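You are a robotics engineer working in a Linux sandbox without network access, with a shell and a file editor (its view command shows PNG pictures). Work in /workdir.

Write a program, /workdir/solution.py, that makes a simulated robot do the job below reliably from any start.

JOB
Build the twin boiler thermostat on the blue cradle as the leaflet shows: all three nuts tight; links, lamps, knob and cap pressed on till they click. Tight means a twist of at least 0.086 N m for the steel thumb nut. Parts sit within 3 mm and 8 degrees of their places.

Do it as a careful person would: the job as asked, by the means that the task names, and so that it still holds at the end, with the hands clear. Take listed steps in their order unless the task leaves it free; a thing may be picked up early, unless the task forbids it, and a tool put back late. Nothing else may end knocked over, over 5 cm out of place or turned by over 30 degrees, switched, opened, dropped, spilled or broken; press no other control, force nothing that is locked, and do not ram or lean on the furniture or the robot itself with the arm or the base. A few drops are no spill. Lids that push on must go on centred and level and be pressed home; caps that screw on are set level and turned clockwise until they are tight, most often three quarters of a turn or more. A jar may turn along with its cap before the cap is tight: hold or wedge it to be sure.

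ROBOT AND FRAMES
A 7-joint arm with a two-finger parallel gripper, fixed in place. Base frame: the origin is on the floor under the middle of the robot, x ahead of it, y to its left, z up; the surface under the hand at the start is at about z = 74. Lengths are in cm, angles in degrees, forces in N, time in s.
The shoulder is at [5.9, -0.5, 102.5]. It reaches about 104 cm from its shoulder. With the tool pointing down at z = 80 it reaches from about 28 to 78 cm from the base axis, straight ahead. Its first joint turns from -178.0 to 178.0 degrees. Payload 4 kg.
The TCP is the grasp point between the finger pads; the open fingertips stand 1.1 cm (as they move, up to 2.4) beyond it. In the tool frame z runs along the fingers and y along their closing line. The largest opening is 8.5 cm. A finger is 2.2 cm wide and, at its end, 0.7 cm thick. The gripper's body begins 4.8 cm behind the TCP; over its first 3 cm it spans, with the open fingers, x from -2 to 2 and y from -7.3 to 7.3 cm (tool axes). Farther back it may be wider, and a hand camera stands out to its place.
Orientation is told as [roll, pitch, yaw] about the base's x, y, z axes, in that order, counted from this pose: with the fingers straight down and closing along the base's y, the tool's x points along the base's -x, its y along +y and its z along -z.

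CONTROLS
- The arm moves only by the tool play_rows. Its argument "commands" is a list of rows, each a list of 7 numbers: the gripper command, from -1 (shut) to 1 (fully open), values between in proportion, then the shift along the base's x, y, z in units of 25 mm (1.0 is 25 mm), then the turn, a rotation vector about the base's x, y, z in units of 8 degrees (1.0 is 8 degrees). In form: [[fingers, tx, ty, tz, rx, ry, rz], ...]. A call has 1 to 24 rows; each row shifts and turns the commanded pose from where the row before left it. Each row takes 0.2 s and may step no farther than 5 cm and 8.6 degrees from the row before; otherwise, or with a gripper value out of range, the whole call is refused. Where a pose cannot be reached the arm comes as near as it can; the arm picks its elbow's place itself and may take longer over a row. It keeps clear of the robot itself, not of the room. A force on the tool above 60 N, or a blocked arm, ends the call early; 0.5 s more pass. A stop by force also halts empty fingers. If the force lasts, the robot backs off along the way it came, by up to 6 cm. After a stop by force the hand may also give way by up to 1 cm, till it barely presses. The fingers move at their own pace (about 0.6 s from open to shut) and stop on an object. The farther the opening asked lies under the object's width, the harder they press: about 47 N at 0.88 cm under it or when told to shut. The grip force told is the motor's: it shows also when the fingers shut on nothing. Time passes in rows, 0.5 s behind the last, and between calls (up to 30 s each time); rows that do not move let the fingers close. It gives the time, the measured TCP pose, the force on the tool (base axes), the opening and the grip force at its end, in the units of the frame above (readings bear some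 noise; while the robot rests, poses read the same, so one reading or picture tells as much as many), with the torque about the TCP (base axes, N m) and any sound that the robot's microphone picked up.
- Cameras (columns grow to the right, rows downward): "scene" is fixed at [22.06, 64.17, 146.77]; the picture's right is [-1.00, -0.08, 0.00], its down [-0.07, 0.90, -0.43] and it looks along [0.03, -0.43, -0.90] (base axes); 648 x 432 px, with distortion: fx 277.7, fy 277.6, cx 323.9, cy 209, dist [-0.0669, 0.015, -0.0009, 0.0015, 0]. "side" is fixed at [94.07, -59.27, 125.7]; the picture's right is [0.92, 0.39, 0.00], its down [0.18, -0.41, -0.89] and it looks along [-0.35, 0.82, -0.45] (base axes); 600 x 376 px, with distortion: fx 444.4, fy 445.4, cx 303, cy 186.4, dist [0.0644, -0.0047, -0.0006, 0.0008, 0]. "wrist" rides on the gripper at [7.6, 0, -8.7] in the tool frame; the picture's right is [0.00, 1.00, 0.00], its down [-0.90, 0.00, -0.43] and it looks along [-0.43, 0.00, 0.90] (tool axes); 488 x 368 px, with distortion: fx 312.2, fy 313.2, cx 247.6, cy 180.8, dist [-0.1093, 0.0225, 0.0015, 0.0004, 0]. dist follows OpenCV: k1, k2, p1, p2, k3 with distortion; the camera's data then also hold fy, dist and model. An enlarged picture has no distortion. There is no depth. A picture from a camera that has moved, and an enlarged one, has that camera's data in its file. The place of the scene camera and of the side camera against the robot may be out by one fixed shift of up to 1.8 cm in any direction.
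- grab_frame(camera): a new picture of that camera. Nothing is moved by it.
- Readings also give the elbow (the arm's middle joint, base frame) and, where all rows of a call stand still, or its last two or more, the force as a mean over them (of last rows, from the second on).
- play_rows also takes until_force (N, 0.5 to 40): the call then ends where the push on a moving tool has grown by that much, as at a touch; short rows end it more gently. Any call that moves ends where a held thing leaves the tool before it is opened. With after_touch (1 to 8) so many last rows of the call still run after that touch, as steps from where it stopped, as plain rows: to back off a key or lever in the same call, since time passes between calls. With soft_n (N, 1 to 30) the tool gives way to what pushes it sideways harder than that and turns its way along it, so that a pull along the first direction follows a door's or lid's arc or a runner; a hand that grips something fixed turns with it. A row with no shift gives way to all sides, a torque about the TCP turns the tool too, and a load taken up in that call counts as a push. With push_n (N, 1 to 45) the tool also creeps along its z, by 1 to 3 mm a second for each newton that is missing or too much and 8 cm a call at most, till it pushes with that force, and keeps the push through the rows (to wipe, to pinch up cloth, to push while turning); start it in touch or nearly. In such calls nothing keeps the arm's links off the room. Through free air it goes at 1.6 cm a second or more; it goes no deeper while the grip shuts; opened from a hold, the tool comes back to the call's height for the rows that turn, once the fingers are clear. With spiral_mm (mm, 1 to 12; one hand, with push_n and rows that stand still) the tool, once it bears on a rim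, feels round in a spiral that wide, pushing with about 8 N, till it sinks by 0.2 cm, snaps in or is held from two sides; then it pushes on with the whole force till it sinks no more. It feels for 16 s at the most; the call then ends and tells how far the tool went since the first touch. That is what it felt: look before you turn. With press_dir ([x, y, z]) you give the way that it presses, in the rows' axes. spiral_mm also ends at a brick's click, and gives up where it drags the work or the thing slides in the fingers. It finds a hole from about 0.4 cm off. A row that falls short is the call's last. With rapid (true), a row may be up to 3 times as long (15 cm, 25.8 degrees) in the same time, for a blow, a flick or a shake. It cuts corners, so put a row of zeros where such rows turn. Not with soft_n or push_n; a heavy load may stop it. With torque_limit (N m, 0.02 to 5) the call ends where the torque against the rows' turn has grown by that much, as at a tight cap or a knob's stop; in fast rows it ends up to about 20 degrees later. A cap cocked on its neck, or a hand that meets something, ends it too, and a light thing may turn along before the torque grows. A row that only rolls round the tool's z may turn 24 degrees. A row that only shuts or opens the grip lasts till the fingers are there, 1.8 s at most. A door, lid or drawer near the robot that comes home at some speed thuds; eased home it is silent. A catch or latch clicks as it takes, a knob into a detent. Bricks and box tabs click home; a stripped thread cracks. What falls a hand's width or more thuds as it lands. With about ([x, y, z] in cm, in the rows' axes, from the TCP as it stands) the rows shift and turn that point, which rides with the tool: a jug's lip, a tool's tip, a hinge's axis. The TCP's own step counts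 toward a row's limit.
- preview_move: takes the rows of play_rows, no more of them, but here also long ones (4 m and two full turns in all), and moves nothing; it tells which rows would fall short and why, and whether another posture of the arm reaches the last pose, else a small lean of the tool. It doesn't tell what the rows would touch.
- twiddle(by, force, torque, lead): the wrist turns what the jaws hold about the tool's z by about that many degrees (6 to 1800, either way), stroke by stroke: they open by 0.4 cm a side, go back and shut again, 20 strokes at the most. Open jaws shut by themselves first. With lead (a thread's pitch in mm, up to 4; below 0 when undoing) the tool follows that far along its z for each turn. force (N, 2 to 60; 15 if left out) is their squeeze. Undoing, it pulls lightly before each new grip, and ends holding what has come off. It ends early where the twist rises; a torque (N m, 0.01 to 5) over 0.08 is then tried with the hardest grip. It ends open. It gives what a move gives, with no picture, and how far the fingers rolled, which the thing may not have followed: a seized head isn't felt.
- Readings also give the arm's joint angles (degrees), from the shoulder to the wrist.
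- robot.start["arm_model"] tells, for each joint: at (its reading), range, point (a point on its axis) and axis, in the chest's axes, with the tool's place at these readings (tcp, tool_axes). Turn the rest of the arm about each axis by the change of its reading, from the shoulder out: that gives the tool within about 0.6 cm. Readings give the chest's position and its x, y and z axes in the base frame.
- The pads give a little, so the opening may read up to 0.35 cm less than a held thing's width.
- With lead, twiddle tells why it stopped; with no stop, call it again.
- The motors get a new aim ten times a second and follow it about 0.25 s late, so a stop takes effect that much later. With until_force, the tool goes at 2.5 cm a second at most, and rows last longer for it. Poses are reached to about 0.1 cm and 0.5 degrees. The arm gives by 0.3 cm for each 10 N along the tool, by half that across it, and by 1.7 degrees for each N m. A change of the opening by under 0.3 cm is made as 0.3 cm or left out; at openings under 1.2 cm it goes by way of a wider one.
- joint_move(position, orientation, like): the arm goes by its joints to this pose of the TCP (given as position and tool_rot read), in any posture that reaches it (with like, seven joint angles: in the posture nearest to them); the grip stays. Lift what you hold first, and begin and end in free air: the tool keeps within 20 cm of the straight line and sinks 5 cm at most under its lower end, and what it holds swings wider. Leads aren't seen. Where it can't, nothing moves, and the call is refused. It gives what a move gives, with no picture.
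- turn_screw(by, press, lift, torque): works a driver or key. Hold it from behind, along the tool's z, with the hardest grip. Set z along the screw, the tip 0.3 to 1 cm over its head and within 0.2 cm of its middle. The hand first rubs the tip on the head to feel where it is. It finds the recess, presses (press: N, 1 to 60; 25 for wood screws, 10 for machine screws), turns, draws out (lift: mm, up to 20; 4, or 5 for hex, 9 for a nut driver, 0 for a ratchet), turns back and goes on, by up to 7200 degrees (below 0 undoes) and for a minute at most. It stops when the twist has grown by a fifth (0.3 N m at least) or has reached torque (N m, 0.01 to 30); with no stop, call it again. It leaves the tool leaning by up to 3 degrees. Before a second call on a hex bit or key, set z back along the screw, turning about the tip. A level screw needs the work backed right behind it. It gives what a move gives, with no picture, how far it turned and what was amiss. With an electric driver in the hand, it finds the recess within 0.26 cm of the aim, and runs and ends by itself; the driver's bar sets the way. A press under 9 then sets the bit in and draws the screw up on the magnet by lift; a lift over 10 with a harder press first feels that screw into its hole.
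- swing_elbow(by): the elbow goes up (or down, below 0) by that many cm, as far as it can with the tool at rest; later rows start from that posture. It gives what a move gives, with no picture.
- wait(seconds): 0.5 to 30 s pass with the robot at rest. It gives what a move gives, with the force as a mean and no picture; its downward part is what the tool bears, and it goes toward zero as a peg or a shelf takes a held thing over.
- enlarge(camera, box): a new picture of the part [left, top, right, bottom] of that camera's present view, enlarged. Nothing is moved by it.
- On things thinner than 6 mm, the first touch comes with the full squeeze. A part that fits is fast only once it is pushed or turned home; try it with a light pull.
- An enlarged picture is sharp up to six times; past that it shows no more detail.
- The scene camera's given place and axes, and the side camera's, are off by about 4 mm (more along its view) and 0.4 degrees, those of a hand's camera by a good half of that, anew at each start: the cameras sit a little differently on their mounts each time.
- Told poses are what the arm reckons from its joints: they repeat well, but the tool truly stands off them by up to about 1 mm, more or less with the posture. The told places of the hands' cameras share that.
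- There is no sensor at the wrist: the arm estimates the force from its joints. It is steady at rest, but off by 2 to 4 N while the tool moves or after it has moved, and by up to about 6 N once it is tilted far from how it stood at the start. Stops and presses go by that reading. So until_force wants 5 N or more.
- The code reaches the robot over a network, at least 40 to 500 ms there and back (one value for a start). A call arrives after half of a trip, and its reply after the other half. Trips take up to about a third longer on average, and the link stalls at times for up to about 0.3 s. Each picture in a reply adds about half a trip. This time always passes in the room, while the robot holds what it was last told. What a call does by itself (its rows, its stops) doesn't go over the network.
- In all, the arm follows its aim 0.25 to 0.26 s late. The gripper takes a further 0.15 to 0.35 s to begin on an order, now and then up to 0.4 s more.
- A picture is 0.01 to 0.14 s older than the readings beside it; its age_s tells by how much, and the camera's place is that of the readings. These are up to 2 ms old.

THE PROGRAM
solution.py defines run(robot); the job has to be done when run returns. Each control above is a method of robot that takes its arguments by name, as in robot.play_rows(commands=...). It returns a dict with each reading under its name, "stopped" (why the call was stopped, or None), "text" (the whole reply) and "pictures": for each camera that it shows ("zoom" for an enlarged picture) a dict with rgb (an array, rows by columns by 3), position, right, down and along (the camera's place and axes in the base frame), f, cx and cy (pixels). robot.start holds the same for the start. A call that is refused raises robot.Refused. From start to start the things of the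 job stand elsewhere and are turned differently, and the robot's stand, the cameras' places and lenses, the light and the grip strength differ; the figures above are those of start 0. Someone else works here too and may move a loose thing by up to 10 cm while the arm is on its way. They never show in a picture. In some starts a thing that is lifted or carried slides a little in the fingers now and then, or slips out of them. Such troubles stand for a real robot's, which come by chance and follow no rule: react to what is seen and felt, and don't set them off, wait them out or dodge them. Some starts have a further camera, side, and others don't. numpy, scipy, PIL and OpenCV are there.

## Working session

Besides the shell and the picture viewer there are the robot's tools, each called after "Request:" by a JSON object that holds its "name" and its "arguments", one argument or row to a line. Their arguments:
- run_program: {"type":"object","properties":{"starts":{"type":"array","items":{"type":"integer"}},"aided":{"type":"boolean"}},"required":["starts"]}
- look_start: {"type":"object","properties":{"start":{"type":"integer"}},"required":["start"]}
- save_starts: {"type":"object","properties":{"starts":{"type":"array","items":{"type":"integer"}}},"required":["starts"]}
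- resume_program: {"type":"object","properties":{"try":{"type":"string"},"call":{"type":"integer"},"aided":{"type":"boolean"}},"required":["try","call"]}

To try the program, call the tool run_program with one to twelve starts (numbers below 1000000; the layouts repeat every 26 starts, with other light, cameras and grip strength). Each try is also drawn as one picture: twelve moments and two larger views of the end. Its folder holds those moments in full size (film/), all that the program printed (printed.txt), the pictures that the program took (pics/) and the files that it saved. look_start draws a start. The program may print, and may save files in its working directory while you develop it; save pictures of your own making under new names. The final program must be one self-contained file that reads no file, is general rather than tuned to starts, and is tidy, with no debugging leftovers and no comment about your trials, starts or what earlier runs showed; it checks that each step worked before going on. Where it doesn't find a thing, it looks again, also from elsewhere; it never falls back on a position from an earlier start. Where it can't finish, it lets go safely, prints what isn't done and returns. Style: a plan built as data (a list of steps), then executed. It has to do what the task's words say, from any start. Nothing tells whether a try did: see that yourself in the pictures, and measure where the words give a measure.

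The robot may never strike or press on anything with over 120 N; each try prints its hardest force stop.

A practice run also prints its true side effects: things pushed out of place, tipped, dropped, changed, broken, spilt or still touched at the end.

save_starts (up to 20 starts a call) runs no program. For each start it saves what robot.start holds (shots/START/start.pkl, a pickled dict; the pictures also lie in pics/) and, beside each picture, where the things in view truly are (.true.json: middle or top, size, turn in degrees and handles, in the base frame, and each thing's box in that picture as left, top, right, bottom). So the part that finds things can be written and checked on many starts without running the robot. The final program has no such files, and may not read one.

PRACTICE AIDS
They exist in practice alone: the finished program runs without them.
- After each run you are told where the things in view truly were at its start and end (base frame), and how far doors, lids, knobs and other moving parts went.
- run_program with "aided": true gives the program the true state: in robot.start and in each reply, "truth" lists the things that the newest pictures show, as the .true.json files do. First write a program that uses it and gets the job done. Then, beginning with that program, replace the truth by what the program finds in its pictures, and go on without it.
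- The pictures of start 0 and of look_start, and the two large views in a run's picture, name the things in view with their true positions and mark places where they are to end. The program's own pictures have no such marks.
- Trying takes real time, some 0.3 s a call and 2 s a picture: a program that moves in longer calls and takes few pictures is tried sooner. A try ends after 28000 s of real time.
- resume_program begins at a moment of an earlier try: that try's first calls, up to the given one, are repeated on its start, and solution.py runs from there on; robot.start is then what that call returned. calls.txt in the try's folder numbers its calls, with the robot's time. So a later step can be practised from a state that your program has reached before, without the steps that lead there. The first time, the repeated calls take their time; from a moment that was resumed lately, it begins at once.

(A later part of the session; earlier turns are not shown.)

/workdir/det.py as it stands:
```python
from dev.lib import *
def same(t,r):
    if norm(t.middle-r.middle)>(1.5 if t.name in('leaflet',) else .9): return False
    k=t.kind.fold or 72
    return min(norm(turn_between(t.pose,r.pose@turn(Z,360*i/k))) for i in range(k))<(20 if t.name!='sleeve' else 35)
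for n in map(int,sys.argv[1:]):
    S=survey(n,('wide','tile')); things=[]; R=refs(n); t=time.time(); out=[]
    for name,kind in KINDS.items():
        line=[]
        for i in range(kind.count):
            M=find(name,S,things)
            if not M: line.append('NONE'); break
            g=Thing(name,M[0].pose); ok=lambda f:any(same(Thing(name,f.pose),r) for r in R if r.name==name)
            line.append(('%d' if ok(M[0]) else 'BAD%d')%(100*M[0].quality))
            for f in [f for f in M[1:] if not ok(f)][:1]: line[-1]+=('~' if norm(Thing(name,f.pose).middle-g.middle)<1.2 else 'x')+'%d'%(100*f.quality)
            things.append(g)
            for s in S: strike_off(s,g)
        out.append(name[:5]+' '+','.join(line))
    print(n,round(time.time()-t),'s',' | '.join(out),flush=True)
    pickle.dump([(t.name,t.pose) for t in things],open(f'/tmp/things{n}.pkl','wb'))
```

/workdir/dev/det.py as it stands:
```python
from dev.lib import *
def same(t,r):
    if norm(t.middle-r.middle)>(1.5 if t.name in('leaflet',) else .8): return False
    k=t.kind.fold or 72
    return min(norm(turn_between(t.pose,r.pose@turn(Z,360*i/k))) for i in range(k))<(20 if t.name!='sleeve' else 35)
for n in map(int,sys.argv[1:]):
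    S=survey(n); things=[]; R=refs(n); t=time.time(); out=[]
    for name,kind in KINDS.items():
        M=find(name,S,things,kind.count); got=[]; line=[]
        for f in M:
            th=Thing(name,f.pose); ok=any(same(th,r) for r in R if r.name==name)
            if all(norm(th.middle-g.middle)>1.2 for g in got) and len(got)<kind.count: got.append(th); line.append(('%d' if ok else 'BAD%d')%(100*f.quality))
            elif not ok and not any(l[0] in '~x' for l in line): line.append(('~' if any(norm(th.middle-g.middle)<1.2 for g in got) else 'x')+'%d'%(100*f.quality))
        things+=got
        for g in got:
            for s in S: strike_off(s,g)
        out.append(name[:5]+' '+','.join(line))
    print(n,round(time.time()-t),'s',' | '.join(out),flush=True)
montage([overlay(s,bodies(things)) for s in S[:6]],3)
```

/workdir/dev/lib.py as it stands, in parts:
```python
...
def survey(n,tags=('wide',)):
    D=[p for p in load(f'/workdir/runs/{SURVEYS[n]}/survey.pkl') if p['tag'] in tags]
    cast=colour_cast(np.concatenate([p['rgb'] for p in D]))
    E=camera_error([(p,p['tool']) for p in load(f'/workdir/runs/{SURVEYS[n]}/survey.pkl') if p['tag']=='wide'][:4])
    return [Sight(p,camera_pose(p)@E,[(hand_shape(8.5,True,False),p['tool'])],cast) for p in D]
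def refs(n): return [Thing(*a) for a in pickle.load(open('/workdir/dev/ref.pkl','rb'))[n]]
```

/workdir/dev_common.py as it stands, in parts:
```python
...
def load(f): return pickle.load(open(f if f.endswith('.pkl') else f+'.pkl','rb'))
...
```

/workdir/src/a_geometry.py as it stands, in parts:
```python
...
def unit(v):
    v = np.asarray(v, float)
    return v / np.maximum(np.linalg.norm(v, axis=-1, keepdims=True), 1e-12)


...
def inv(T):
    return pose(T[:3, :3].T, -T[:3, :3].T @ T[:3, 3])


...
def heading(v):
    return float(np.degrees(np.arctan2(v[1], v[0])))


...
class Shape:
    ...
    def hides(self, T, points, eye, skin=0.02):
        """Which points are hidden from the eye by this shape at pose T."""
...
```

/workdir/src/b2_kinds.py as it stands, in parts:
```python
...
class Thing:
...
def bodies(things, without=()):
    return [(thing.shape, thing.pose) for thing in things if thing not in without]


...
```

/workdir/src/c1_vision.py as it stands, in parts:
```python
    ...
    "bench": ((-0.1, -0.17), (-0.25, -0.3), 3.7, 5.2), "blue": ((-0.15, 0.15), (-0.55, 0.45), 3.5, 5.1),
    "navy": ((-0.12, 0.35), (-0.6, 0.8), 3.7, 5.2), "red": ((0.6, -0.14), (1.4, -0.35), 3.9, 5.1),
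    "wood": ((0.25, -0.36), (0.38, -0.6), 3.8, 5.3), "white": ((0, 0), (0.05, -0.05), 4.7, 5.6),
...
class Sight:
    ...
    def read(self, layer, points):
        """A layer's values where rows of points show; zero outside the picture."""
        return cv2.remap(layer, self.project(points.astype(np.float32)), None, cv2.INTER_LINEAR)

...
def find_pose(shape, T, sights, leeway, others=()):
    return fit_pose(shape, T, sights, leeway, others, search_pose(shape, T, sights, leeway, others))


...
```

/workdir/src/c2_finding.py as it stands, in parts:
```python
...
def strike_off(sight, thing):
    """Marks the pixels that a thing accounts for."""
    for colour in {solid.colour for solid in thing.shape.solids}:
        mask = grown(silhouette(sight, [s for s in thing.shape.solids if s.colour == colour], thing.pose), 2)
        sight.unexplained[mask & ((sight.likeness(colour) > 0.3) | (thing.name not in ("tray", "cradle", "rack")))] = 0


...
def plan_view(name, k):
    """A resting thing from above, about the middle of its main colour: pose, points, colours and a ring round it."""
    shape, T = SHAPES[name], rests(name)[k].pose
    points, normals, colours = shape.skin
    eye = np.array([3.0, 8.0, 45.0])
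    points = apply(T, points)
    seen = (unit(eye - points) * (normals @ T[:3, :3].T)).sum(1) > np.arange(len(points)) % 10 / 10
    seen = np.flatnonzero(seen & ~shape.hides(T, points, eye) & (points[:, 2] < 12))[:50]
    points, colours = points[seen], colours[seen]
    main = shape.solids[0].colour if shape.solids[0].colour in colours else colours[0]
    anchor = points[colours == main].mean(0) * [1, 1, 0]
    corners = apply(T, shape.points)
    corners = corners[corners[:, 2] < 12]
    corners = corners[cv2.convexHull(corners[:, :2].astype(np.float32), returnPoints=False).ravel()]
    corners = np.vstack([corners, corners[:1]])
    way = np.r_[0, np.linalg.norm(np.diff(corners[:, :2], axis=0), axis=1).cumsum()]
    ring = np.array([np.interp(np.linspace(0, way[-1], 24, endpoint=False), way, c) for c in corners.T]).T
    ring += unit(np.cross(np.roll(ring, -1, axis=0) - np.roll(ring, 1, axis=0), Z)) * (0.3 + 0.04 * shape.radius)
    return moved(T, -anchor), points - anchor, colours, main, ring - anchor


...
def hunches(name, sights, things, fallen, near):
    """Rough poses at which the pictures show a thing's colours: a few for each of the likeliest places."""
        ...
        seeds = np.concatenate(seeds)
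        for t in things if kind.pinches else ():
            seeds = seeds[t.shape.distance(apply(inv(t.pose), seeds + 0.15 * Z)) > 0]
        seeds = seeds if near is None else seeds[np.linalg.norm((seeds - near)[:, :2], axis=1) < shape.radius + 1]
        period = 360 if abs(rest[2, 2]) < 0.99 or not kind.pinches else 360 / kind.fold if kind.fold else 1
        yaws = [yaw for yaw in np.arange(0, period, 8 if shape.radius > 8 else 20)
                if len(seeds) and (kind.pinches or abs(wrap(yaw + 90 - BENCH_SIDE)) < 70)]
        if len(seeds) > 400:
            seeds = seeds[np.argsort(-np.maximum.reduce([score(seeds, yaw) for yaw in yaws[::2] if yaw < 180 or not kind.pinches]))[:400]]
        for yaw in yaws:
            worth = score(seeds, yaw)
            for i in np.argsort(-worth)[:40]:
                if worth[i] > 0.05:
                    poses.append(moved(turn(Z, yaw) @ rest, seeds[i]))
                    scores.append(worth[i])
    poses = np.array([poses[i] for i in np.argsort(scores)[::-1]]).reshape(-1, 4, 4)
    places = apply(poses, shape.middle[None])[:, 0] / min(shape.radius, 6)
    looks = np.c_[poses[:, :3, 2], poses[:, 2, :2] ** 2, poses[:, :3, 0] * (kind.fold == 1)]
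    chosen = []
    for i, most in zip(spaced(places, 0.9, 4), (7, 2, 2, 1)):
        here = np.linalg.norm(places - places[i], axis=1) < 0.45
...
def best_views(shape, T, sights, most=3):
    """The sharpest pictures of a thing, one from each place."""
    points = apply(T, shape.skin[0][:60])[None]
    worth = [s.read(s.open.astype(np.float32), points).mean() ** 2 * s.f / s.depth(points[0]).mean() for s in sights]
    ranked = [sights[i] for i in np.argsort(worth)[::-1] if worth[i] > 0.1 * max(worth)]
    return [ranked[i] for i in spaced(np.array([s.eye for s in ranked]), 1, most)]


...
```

View /workdir/v.png

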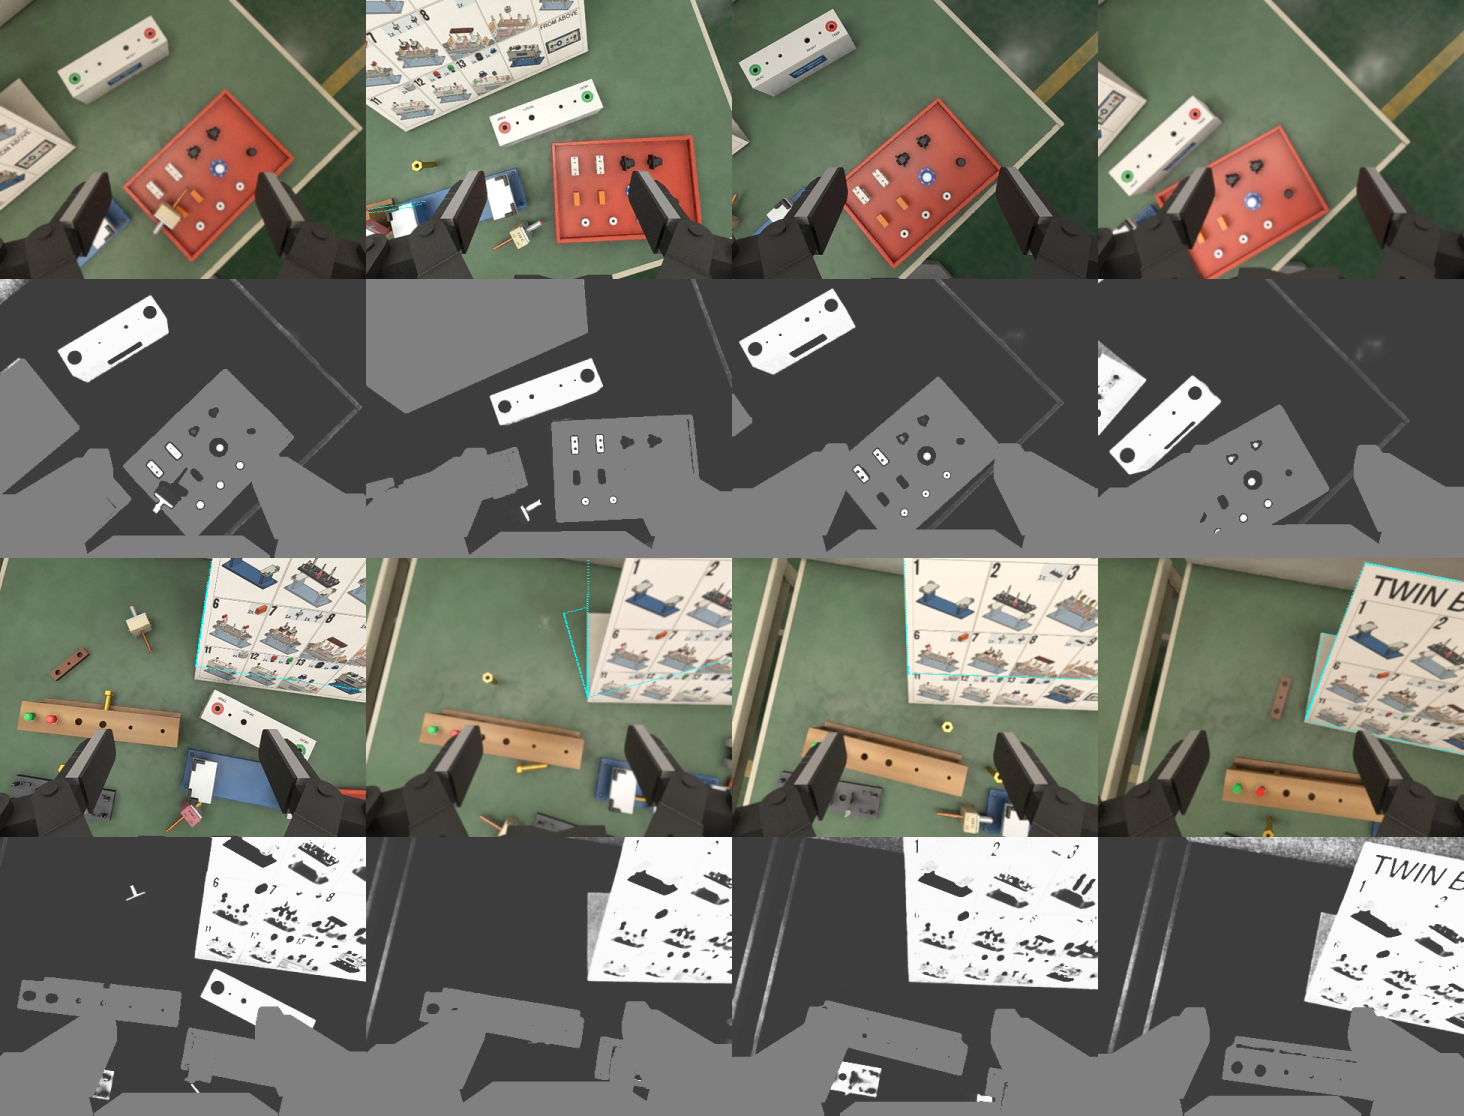

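```bash
cd /workdir; sed -i 's/ for yaw in yaws\[::2\] if yaw < 180 or not kind.pinches\]/ for yaw in yaws[::2]]/' src/c2_finding.py; cat > t.py <<'E'
from dev.lib import *
for n,name in ((5,'leaflet'),(14,'leaflet'),(23,'leaflet'),(0,'leaflet')):
    S=survey(n,('wide',)); th=[Thing(*a) for a in pickle.load(open(f'/tmp/things{n}.pkl','rb'))][:3]; r=[t for t in refs(n) if t.name==name][0]
    for t in th:
        for s in S: strike_off(s,t)
    for T in hunches(name,S,th,False,None):
        f=find_pose(r.shape,T,best_views(r.shape,T,S),Leeway([3,3,.15,.1,.1,12]),bodies(th)); g=find_pose(r.shape,T,S,Leeway([3,3,.15,.1,.1,12]),bodies(th))
        print(n,*[np.r_[(inv(r.pose)@P)[:2,3],heading((inv(r.pose)@P)[:3,0])] for P in (T,f.pose,g.pose)],round(f.quality,2),round(g.quality,2))
rest,points,colours,main,ring=plan_view('leaflet',0); print(rest[:3,3],points[:8],ring[::3])
E
python3 t.py
```

```text
5 [-2.15  8.72 18.92] [-0.07  6.36 -0.88] [-0.07  6.36 -0.89] 0.64 0.62
5 [-10.36  11.71 -53.08] [-10.17  10.91 -48.03] [-10.17  10.91 -48.02] 0.33 0.33
5 [-0.66 18.7  58.92] [ 2.2  19.41 78.06] [ 2.2  19.41 78.06] 0.42 0.42
5 [-6.05 12.23 10.92] [-0.06  5.76 -0.77] [-0.07  5.76 -0.78] 0.63 0.61
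5 [ 6.01 12.86 -5.08] [-0.03  0.01  0.02] [-0.03  0.01  0.06] 0.83 0.76
5 [11.91 15.21 42.92] [12.74 12.79 36.54] [12.74 12.79 36.54] 0.43 0.43
5 [-6.44  9.68 58.92] [-3.21  9.91 77.34] [ 0.83  7.55 71.94] 0.38 0.43
14 [-3.57 14.72 43.99] [-1.55 10.61 26.09] [-1.55 10.61 26.09] 0.42 0.42
14 [-8.73 17.81 51.99] [ 3.88 19.59 75.5 ] [ 3.7  19.3  71.66] 0.59 0.46
14 [  0.67  12.22 -44.01] [  0.64  12.03 -37.67] [  2.51  11.19 -31.47] 0.4 0.42
14 [ 5.83 10.69  3.99] [-0.1  -0.18  0.11] [ 0.13 -0.08 -0.1 ] 0.81 0.73
14 [ 0.63 13.5   3.99] [-0.1  -0.18  0.11] [ 0.13 -0.08 -0.1 ] 0.81 0.73
23 [  2.77  16.19 -18.96] [  2.03  13.45 -31.45] [  2.09  13.37 -31.33] 0.45 0.46
23 [ 9.48 18.06 37.04] [ 8.88 16.92 41.2 ] [ 8.88 16.92 41.2 ] 0.39 0.39
23 [ 0.04 15.01 53.04] [ 3.39 16.12 51.63] [ 3.3  16.1  51.58] 0.38 0.37
23 [-5.67 12.63  5.04] [0.63 6.48 0.45] [0.82 6.78 7.39] 0.68 0.51
23 [  6.43  12.39 -66.96] [ -1.2   18.2  -73.19] [ -1.55  18.71 -74.19] 0.48 0.45
23 [  3.65  16.28 -58.96] [  1.45  16.47 -55.68] [ -1.26  17.67 -74.23] 0.34 0.47
0 [ 1.58  0.37 -0.94] [ 0.06 -0.17 -0.98] [0.12 0.28 1.16] 0.65 0.62
0 [ -6.03   3.38 -48.94] [ -4.42   3.34 -41.3 ] [ -3.82   4.26 -33.98] 0.32 0.29
0 [ -0.31  18.44 -16.94] [ 2.45  6.22 -3.56] [  1.79  10.59 -30.91] 0.59 0.41
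0 [ 6.3  20.58 31.06] [ 8.18 20.59 45.85] [ 8.18 20.59 45.85] 0.36 0.36
0 [-9.03 20.21 -8.94] [ -6.86  19.62 -10.58] [ -6.86  19.63 -10.55] 0.45 0.45
0 [-2.75 23.19 47.06] [ 2.25 22.23 80.33] [ 2.25 22.23 80.33] 0.54 0.53
0 [-6.57 27.71 63.06] [ 1.93 20.35 80.34] [ 1.93 20.35 80.33] 0.56 0.54
[ 1.92 -3.62  0.15] [[ -3.09  -2.9    1.37]
 [  2.2   -2.48   2.1 ]
 [-13.69   1.05   8.09]
 [  5.93  -0.2    5.98]
 [ 19.71  -2.94   1.31]
 [-14.49  -1.37   3.99]
 [ -3.51   0.28   6.79]
 [  3.11  -2.9    1.38]] [[-19.93  -4.58   0.15]
 [ -3.78  -4.98   0.15]
 [ 11.42  -4.98   0.15]
 [ 24.16  -0.01   0.16]
 [ 23.78  16.34   0.2 ]
 [  7.62  16.73   0.2 ]
 [ -7.58  16.73   0.2 ]
 [-20.32  11.77   0.19]]
```

```bash
cd /workdir; python3 - <<'E'
p='/workdir/src/c2_finding.py'; s=open(p).read()
s=s.replace('eye = np.array([3.0, 8.0, 45.0])','eye = np.array([3.0, -8.0, 45.0])').replace('main, ring - anchor','main, ring[~shape.hides(T, ring, eye)] - anchor').replace('way[-1], 24,','way[-1], 30,')
open(p,'w').write(s)
E
(python3 det.py 0 3 5 8 9 > /tmp/a.txt &  python3 det.py 12 14 22 23 17 >/tmp/b.txt; wait); cat /tmp/a.txt /tmp/b.txt
```

```text
0 18 s cradl 50x9 | tray 74 | rack 58x29 | leafl 48x44 | hood 65x38 | plate 84x20 | contr 53~52 | limit 52~29 | bar 72x10 | sleev 61x12,45x12 | knob 61 | link 74x27,BAD27x20 | termi 50x22,50x22 | gland 48~35,57~36 | green 38x27 | red l 52x25 | cap 50x31 | nut 69,70,66x23
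3 19 s cradl 67x7 | tray 71~16 | rack 64x46 | leafl 81x9 | hood NONE | plate 89x23 | contr 57~43 | limit 58~49 | bar 88 | sleev 79x18,55x35 | knob 66 | link 75,75 | termi 60x20,60x20 | gland 52~33,49~32 | green 61 | red l 61 | cap 51x16 | nut 75,74x6,60x11
5 21 s cradl 69x22 | tray 74 | rack 61x44 | leafl 77x55 | hood 80~65 | plate 89x24 | contr 68~52 | limit 62x20 | bar 86 | sleev 83x46,BAD46~36 | knob 68 | link 77,77 | termi 65x10,64x10 | gland 58~37,58~33 | green 53 | red l 62 | cap 57x33 | nut 67,67x9,65x28
8 25 s cradl 64x12 | tray 79x42 | rack 57x48 | leafl 80x51 | hood BAD63 | plate 84x19 | contr 61~27 | limit 68~48 | bar 92 | sleev 82x33,81x33 | knob 65 | link 75,75 | termi 60x12,60x12 | gland 59x36,58~36 | green 52~50 | red l 60 | cap 56x26 | nut 63,60,58x25
9 24 s cradl 61x19 | tray 71x24 | rack 64x45 | leafl 68x44 | hood 74~60 | plate 71x21 | contr 59~45 | limit 60~54 | bar 73 | sleev 68x47,64~47 | knob 65 | link 78,69x11 | termi 63,55x12 | gland 50~37,52~32 | green 52 | red l 56x32 | cap 54x36 | nut 75x22,68x22,55x22
12 20 s cradl 75x23 | tray 80 | rack 66x46 | leafl 73x62 | hood 83 | plate 84x21 | contr 69~57 | limit 72~56 | bar 88x12 | sleev 81x36,76x36 | knob 69 | link 81,69x11 | termi 65x11,61x12 | gland 54~36,58~35 | green 48 | red l 57x30 | cap 63x27 | nut 72,69x8,60x24
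14 21 s cradl 57x19 | tray 73x49 | rack 60x44 | leafl 78x30 | hood 70x18 | plate 78x18 | contr 63~46 | limit 60~51 | bar 84 | sleev 77x41,55~41 | knob 61 | link 72,71 | termi 60x10,55x10 | gland 50~41,50~32 | green 51 | red l BAD59x23 | cap 50x24 | nut 66,64x18,63x21
22 18 s cradl 73x5 | tray 83 | rack 64x45 | leafl 72x52 | hood 82x34 | plate 68x48 | contr 71~70 | limit 66~51 | bar 88 | sleev 81x35,76x35 | knob 65 | link 75,73x14 | termi 62x11,61x22 | gland 57~35,56~34 | green 70 | red l 80 | cap 54x26 | nut 69x34,67x34,64x34
23 24 s cradl 64x9 | tray 73x24 | rack 64x47 | leafl 74x57 | hood 77 | plate 87x22 | contr 61~51 | limit 65~49 | bar 85 | sleev 82x34,74x35 | knob 66 | link 66,62x16 | termi 64x15,59x15 | gland 53x37,53~37 | green 54 | red l 60x17 | cap 51x33 | nut 77,64x22,59x25
17 23 s cradl 60x19 | tray 76 | rack 58x43 | leafl 79x54 | hood 80x13 | plate 69x26 | contr 51~45 | limit 56~48 | bar 69 | sleev 80x34,79x34 | knob 53 | link 72,69x21 | termi 55x10,53x12 | gland 49~37,49~34 | green 68 | red l 50 | cap 43x36 | nut 57,56x21,51x21
```

```bash
cd /workdir; python3 - <<'E'
p='/workdir/src/c2_finding.py'; s=open(p).read()
s=s.replace('''    seen = (unit(eye - points) * (normals @ T[:3, :3].T)).sum(1) > np.arange(len(points)) % 10 / 10
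''','''    share = (colours[:, None] == colours).mean(1)
    seen = (unit(eye - points) * (normals @ T[:3, :3].T)).sum(1) * share / share.max() > np.arange(len(points)) % 20 / 20
''')
open(p,'w').write(s)
E
(python3 det.py 0 3 5 8 9 > /tmp/a.txt &  python3 det.py 12 14 22 23 17 >/tmp/b.txt; wait); cat /tmp/a.txt /tmp/b.txt | tr '|' '\n' | grep -E 'BAD|NONE| s ' | tr '\n' '|'
```

```text
0 24 s cradl 50x7 |3 20 s cradl 67 |5 20 s cradl 69x9 | sleev 83x46,BAD48~46 |8 23 s cradl 63 |9 23 s cradl 61 |12 25 s cradl 75 |14 22 s cradl 57x7 | knob NONE | red l BAD58x23 |22 18 s cradl 73x3 |23 22 s cradl 64x9 |17 22 s cradl 60x6 | knob NONE |
```

```bash
cd /workdir; sed -i 's/"navy": ((-0.12, 0.35), (-0.6, 0.8), 3.7, 5.2)/"navy": ((-0.03, 0.27), (-0.55, 0.8), 3.7, 5.3)/' src/c1_vision.py; sed -i 's/if worth\[i\] > 0.05:/if worth[i] > -0.05:/' src/c2_finding.py; (python3 det.py 0 3 5 8 9 > /tmp/a.txt &  python3 det.py 12 14 22 23 17 >/tmp/b.txt; wait); cat /tmp/a.txt /tmp/b.txt | cut -c1-330
```

```text
0 23 s cradl 50x7 | tray 74 | rack 57x42 | leafl 47x22 | hood 65~49 | plate 83x21 | contr 52~51 | limit 53~50 | bar 74x8 | sleev 61x12,46x38 | knob 64 | link 75x20,44x20 | termi 50x14,50x19 | gland 48~35,58~37 | green 38x26 | red l 52x23 | cap 50x31 | nut 64,70x24,61x24
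3 23 s cradl 67x4 | tray 73 | rack 64x46 | leafl 81x61 | hood 84~69 | plate 89x55 | contr 55~42 | limit 58~50 | bar 88 | sleev 79x15,54x35 | knob 70 | link 77,76 | termi 60x12,59x15 | gland 51~33,49~33 | green 66x17 | red l 61 | cap 51x41 | nut 77,76x11,70x20
5 23 s cradl 69x9 | tray 74 | rack 61x43 | leafl 77x28 | hood 80~70 | plate 89x55 | contr 69~52 | limit 64~51 | bar 86 | sleev 83x46,BAD48~46 | knob 72 | link 76,77 | termi 66,64x11 | gland 58~38,59~37 | green 53 | red l 61 | cap 57x33 | nut 67,67x9,66x28
8 24 s cradl 63x21 | tray 71 | rack 58x48 | leafl 80x58 | hood 83~64 | plate 84x20 | contr 61~30 | limit 67~47 | bar 92x12 | sleev 81x33,81x35 | knob 66 | link 74,75 | termi 60x11,60x11 | gland 58x36,58~36 | green 53~51 | red l 60 | cap 56x24 | nut 63,62,60x25
9 24 s cradl 61x21 | tray 71 | rack 64x48 | leafl 68x25 | hood 74~60 | plate 71x25 | contr 59~45 | limit 61~54 | bar 73x13 | sleev 68x47,63~47 | knob 68 | link 78,69x11 | termi 63x21,55x21 | gland 52x37,51~37 | green 52 | red l 56x32 | cap 54x38 | nut 78x22,75x22,55x22
12 26 s cradl 75x22 | tray 77x25 | rack 66x46 | leafl 74x62 | hood 83~69 | plate 84x48 | contr 66~58 | limit 72~56 | bar 88x12 | sleev 81x34,77x34 | knob 72 | link 77,69x12 | termi 65x11,62x13 | gland 58x36,55~36 | green 48 | red l 57x30 | cap 63x32 | nut 71,64x8,60x19
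14 26 s cradl 57x24 | tray 73x22 | rack 60x45 | leafl 78x20 | hood 78~65 | plate 78 | contr 63~47 | limit 60~52 | bar 84 | sleev 76x41,55~43 | knob 66 | link 72,71 | termi 60x10,55x11 | gland 51~33,50~32 | green 51x25 | red l BAD58x23 | cap 50x24 | nut 66,64x18,63x22
22 20 s cradl 73x5 | tray 83 | rack 60x45 | leafl 72x27 | hood 82~65 | plate 68x45 | contr BAD72~69 | limit 66~49 | bar 88x25 | sleev 81x35,77x35 | knob 68 | link 74x11,73x11 | termi 62x21,60x21 | gland 58~38,56~35 | green 69 | red l 80 | cap 54x22 | nut 69x34,67x34,64x34
23 23 s cradl 64x9 | tray 80x41 | rack 64x48 | leafl 74x58 | hood 77~62 | plate 88 | contr 62~51 | limit 65~49 | bar 85 | sleev 82x36,74x36 | knob 69 | link 64x18,62x16 | termi 64x13,59x13 | gland 53x37,52~37 | green 54x26 | red l 61x17 | cap 51x23 | nut 77,64x22,58x25
17 23 s cradl 60x6 | tray 76 | rack 57x42 | leafl 79x54 | hood 80~66 | plate 68x22 | contr 51~45 | limit 56~48 | bar 69 | sleev 80x38,78x38 | knob 57 | link 71,68x21 | termi 55x13,53x13 | gland 49~37,48~34 | green 68 | red l 49 | cap 43x36 | nut 58,56x21,51x21
```

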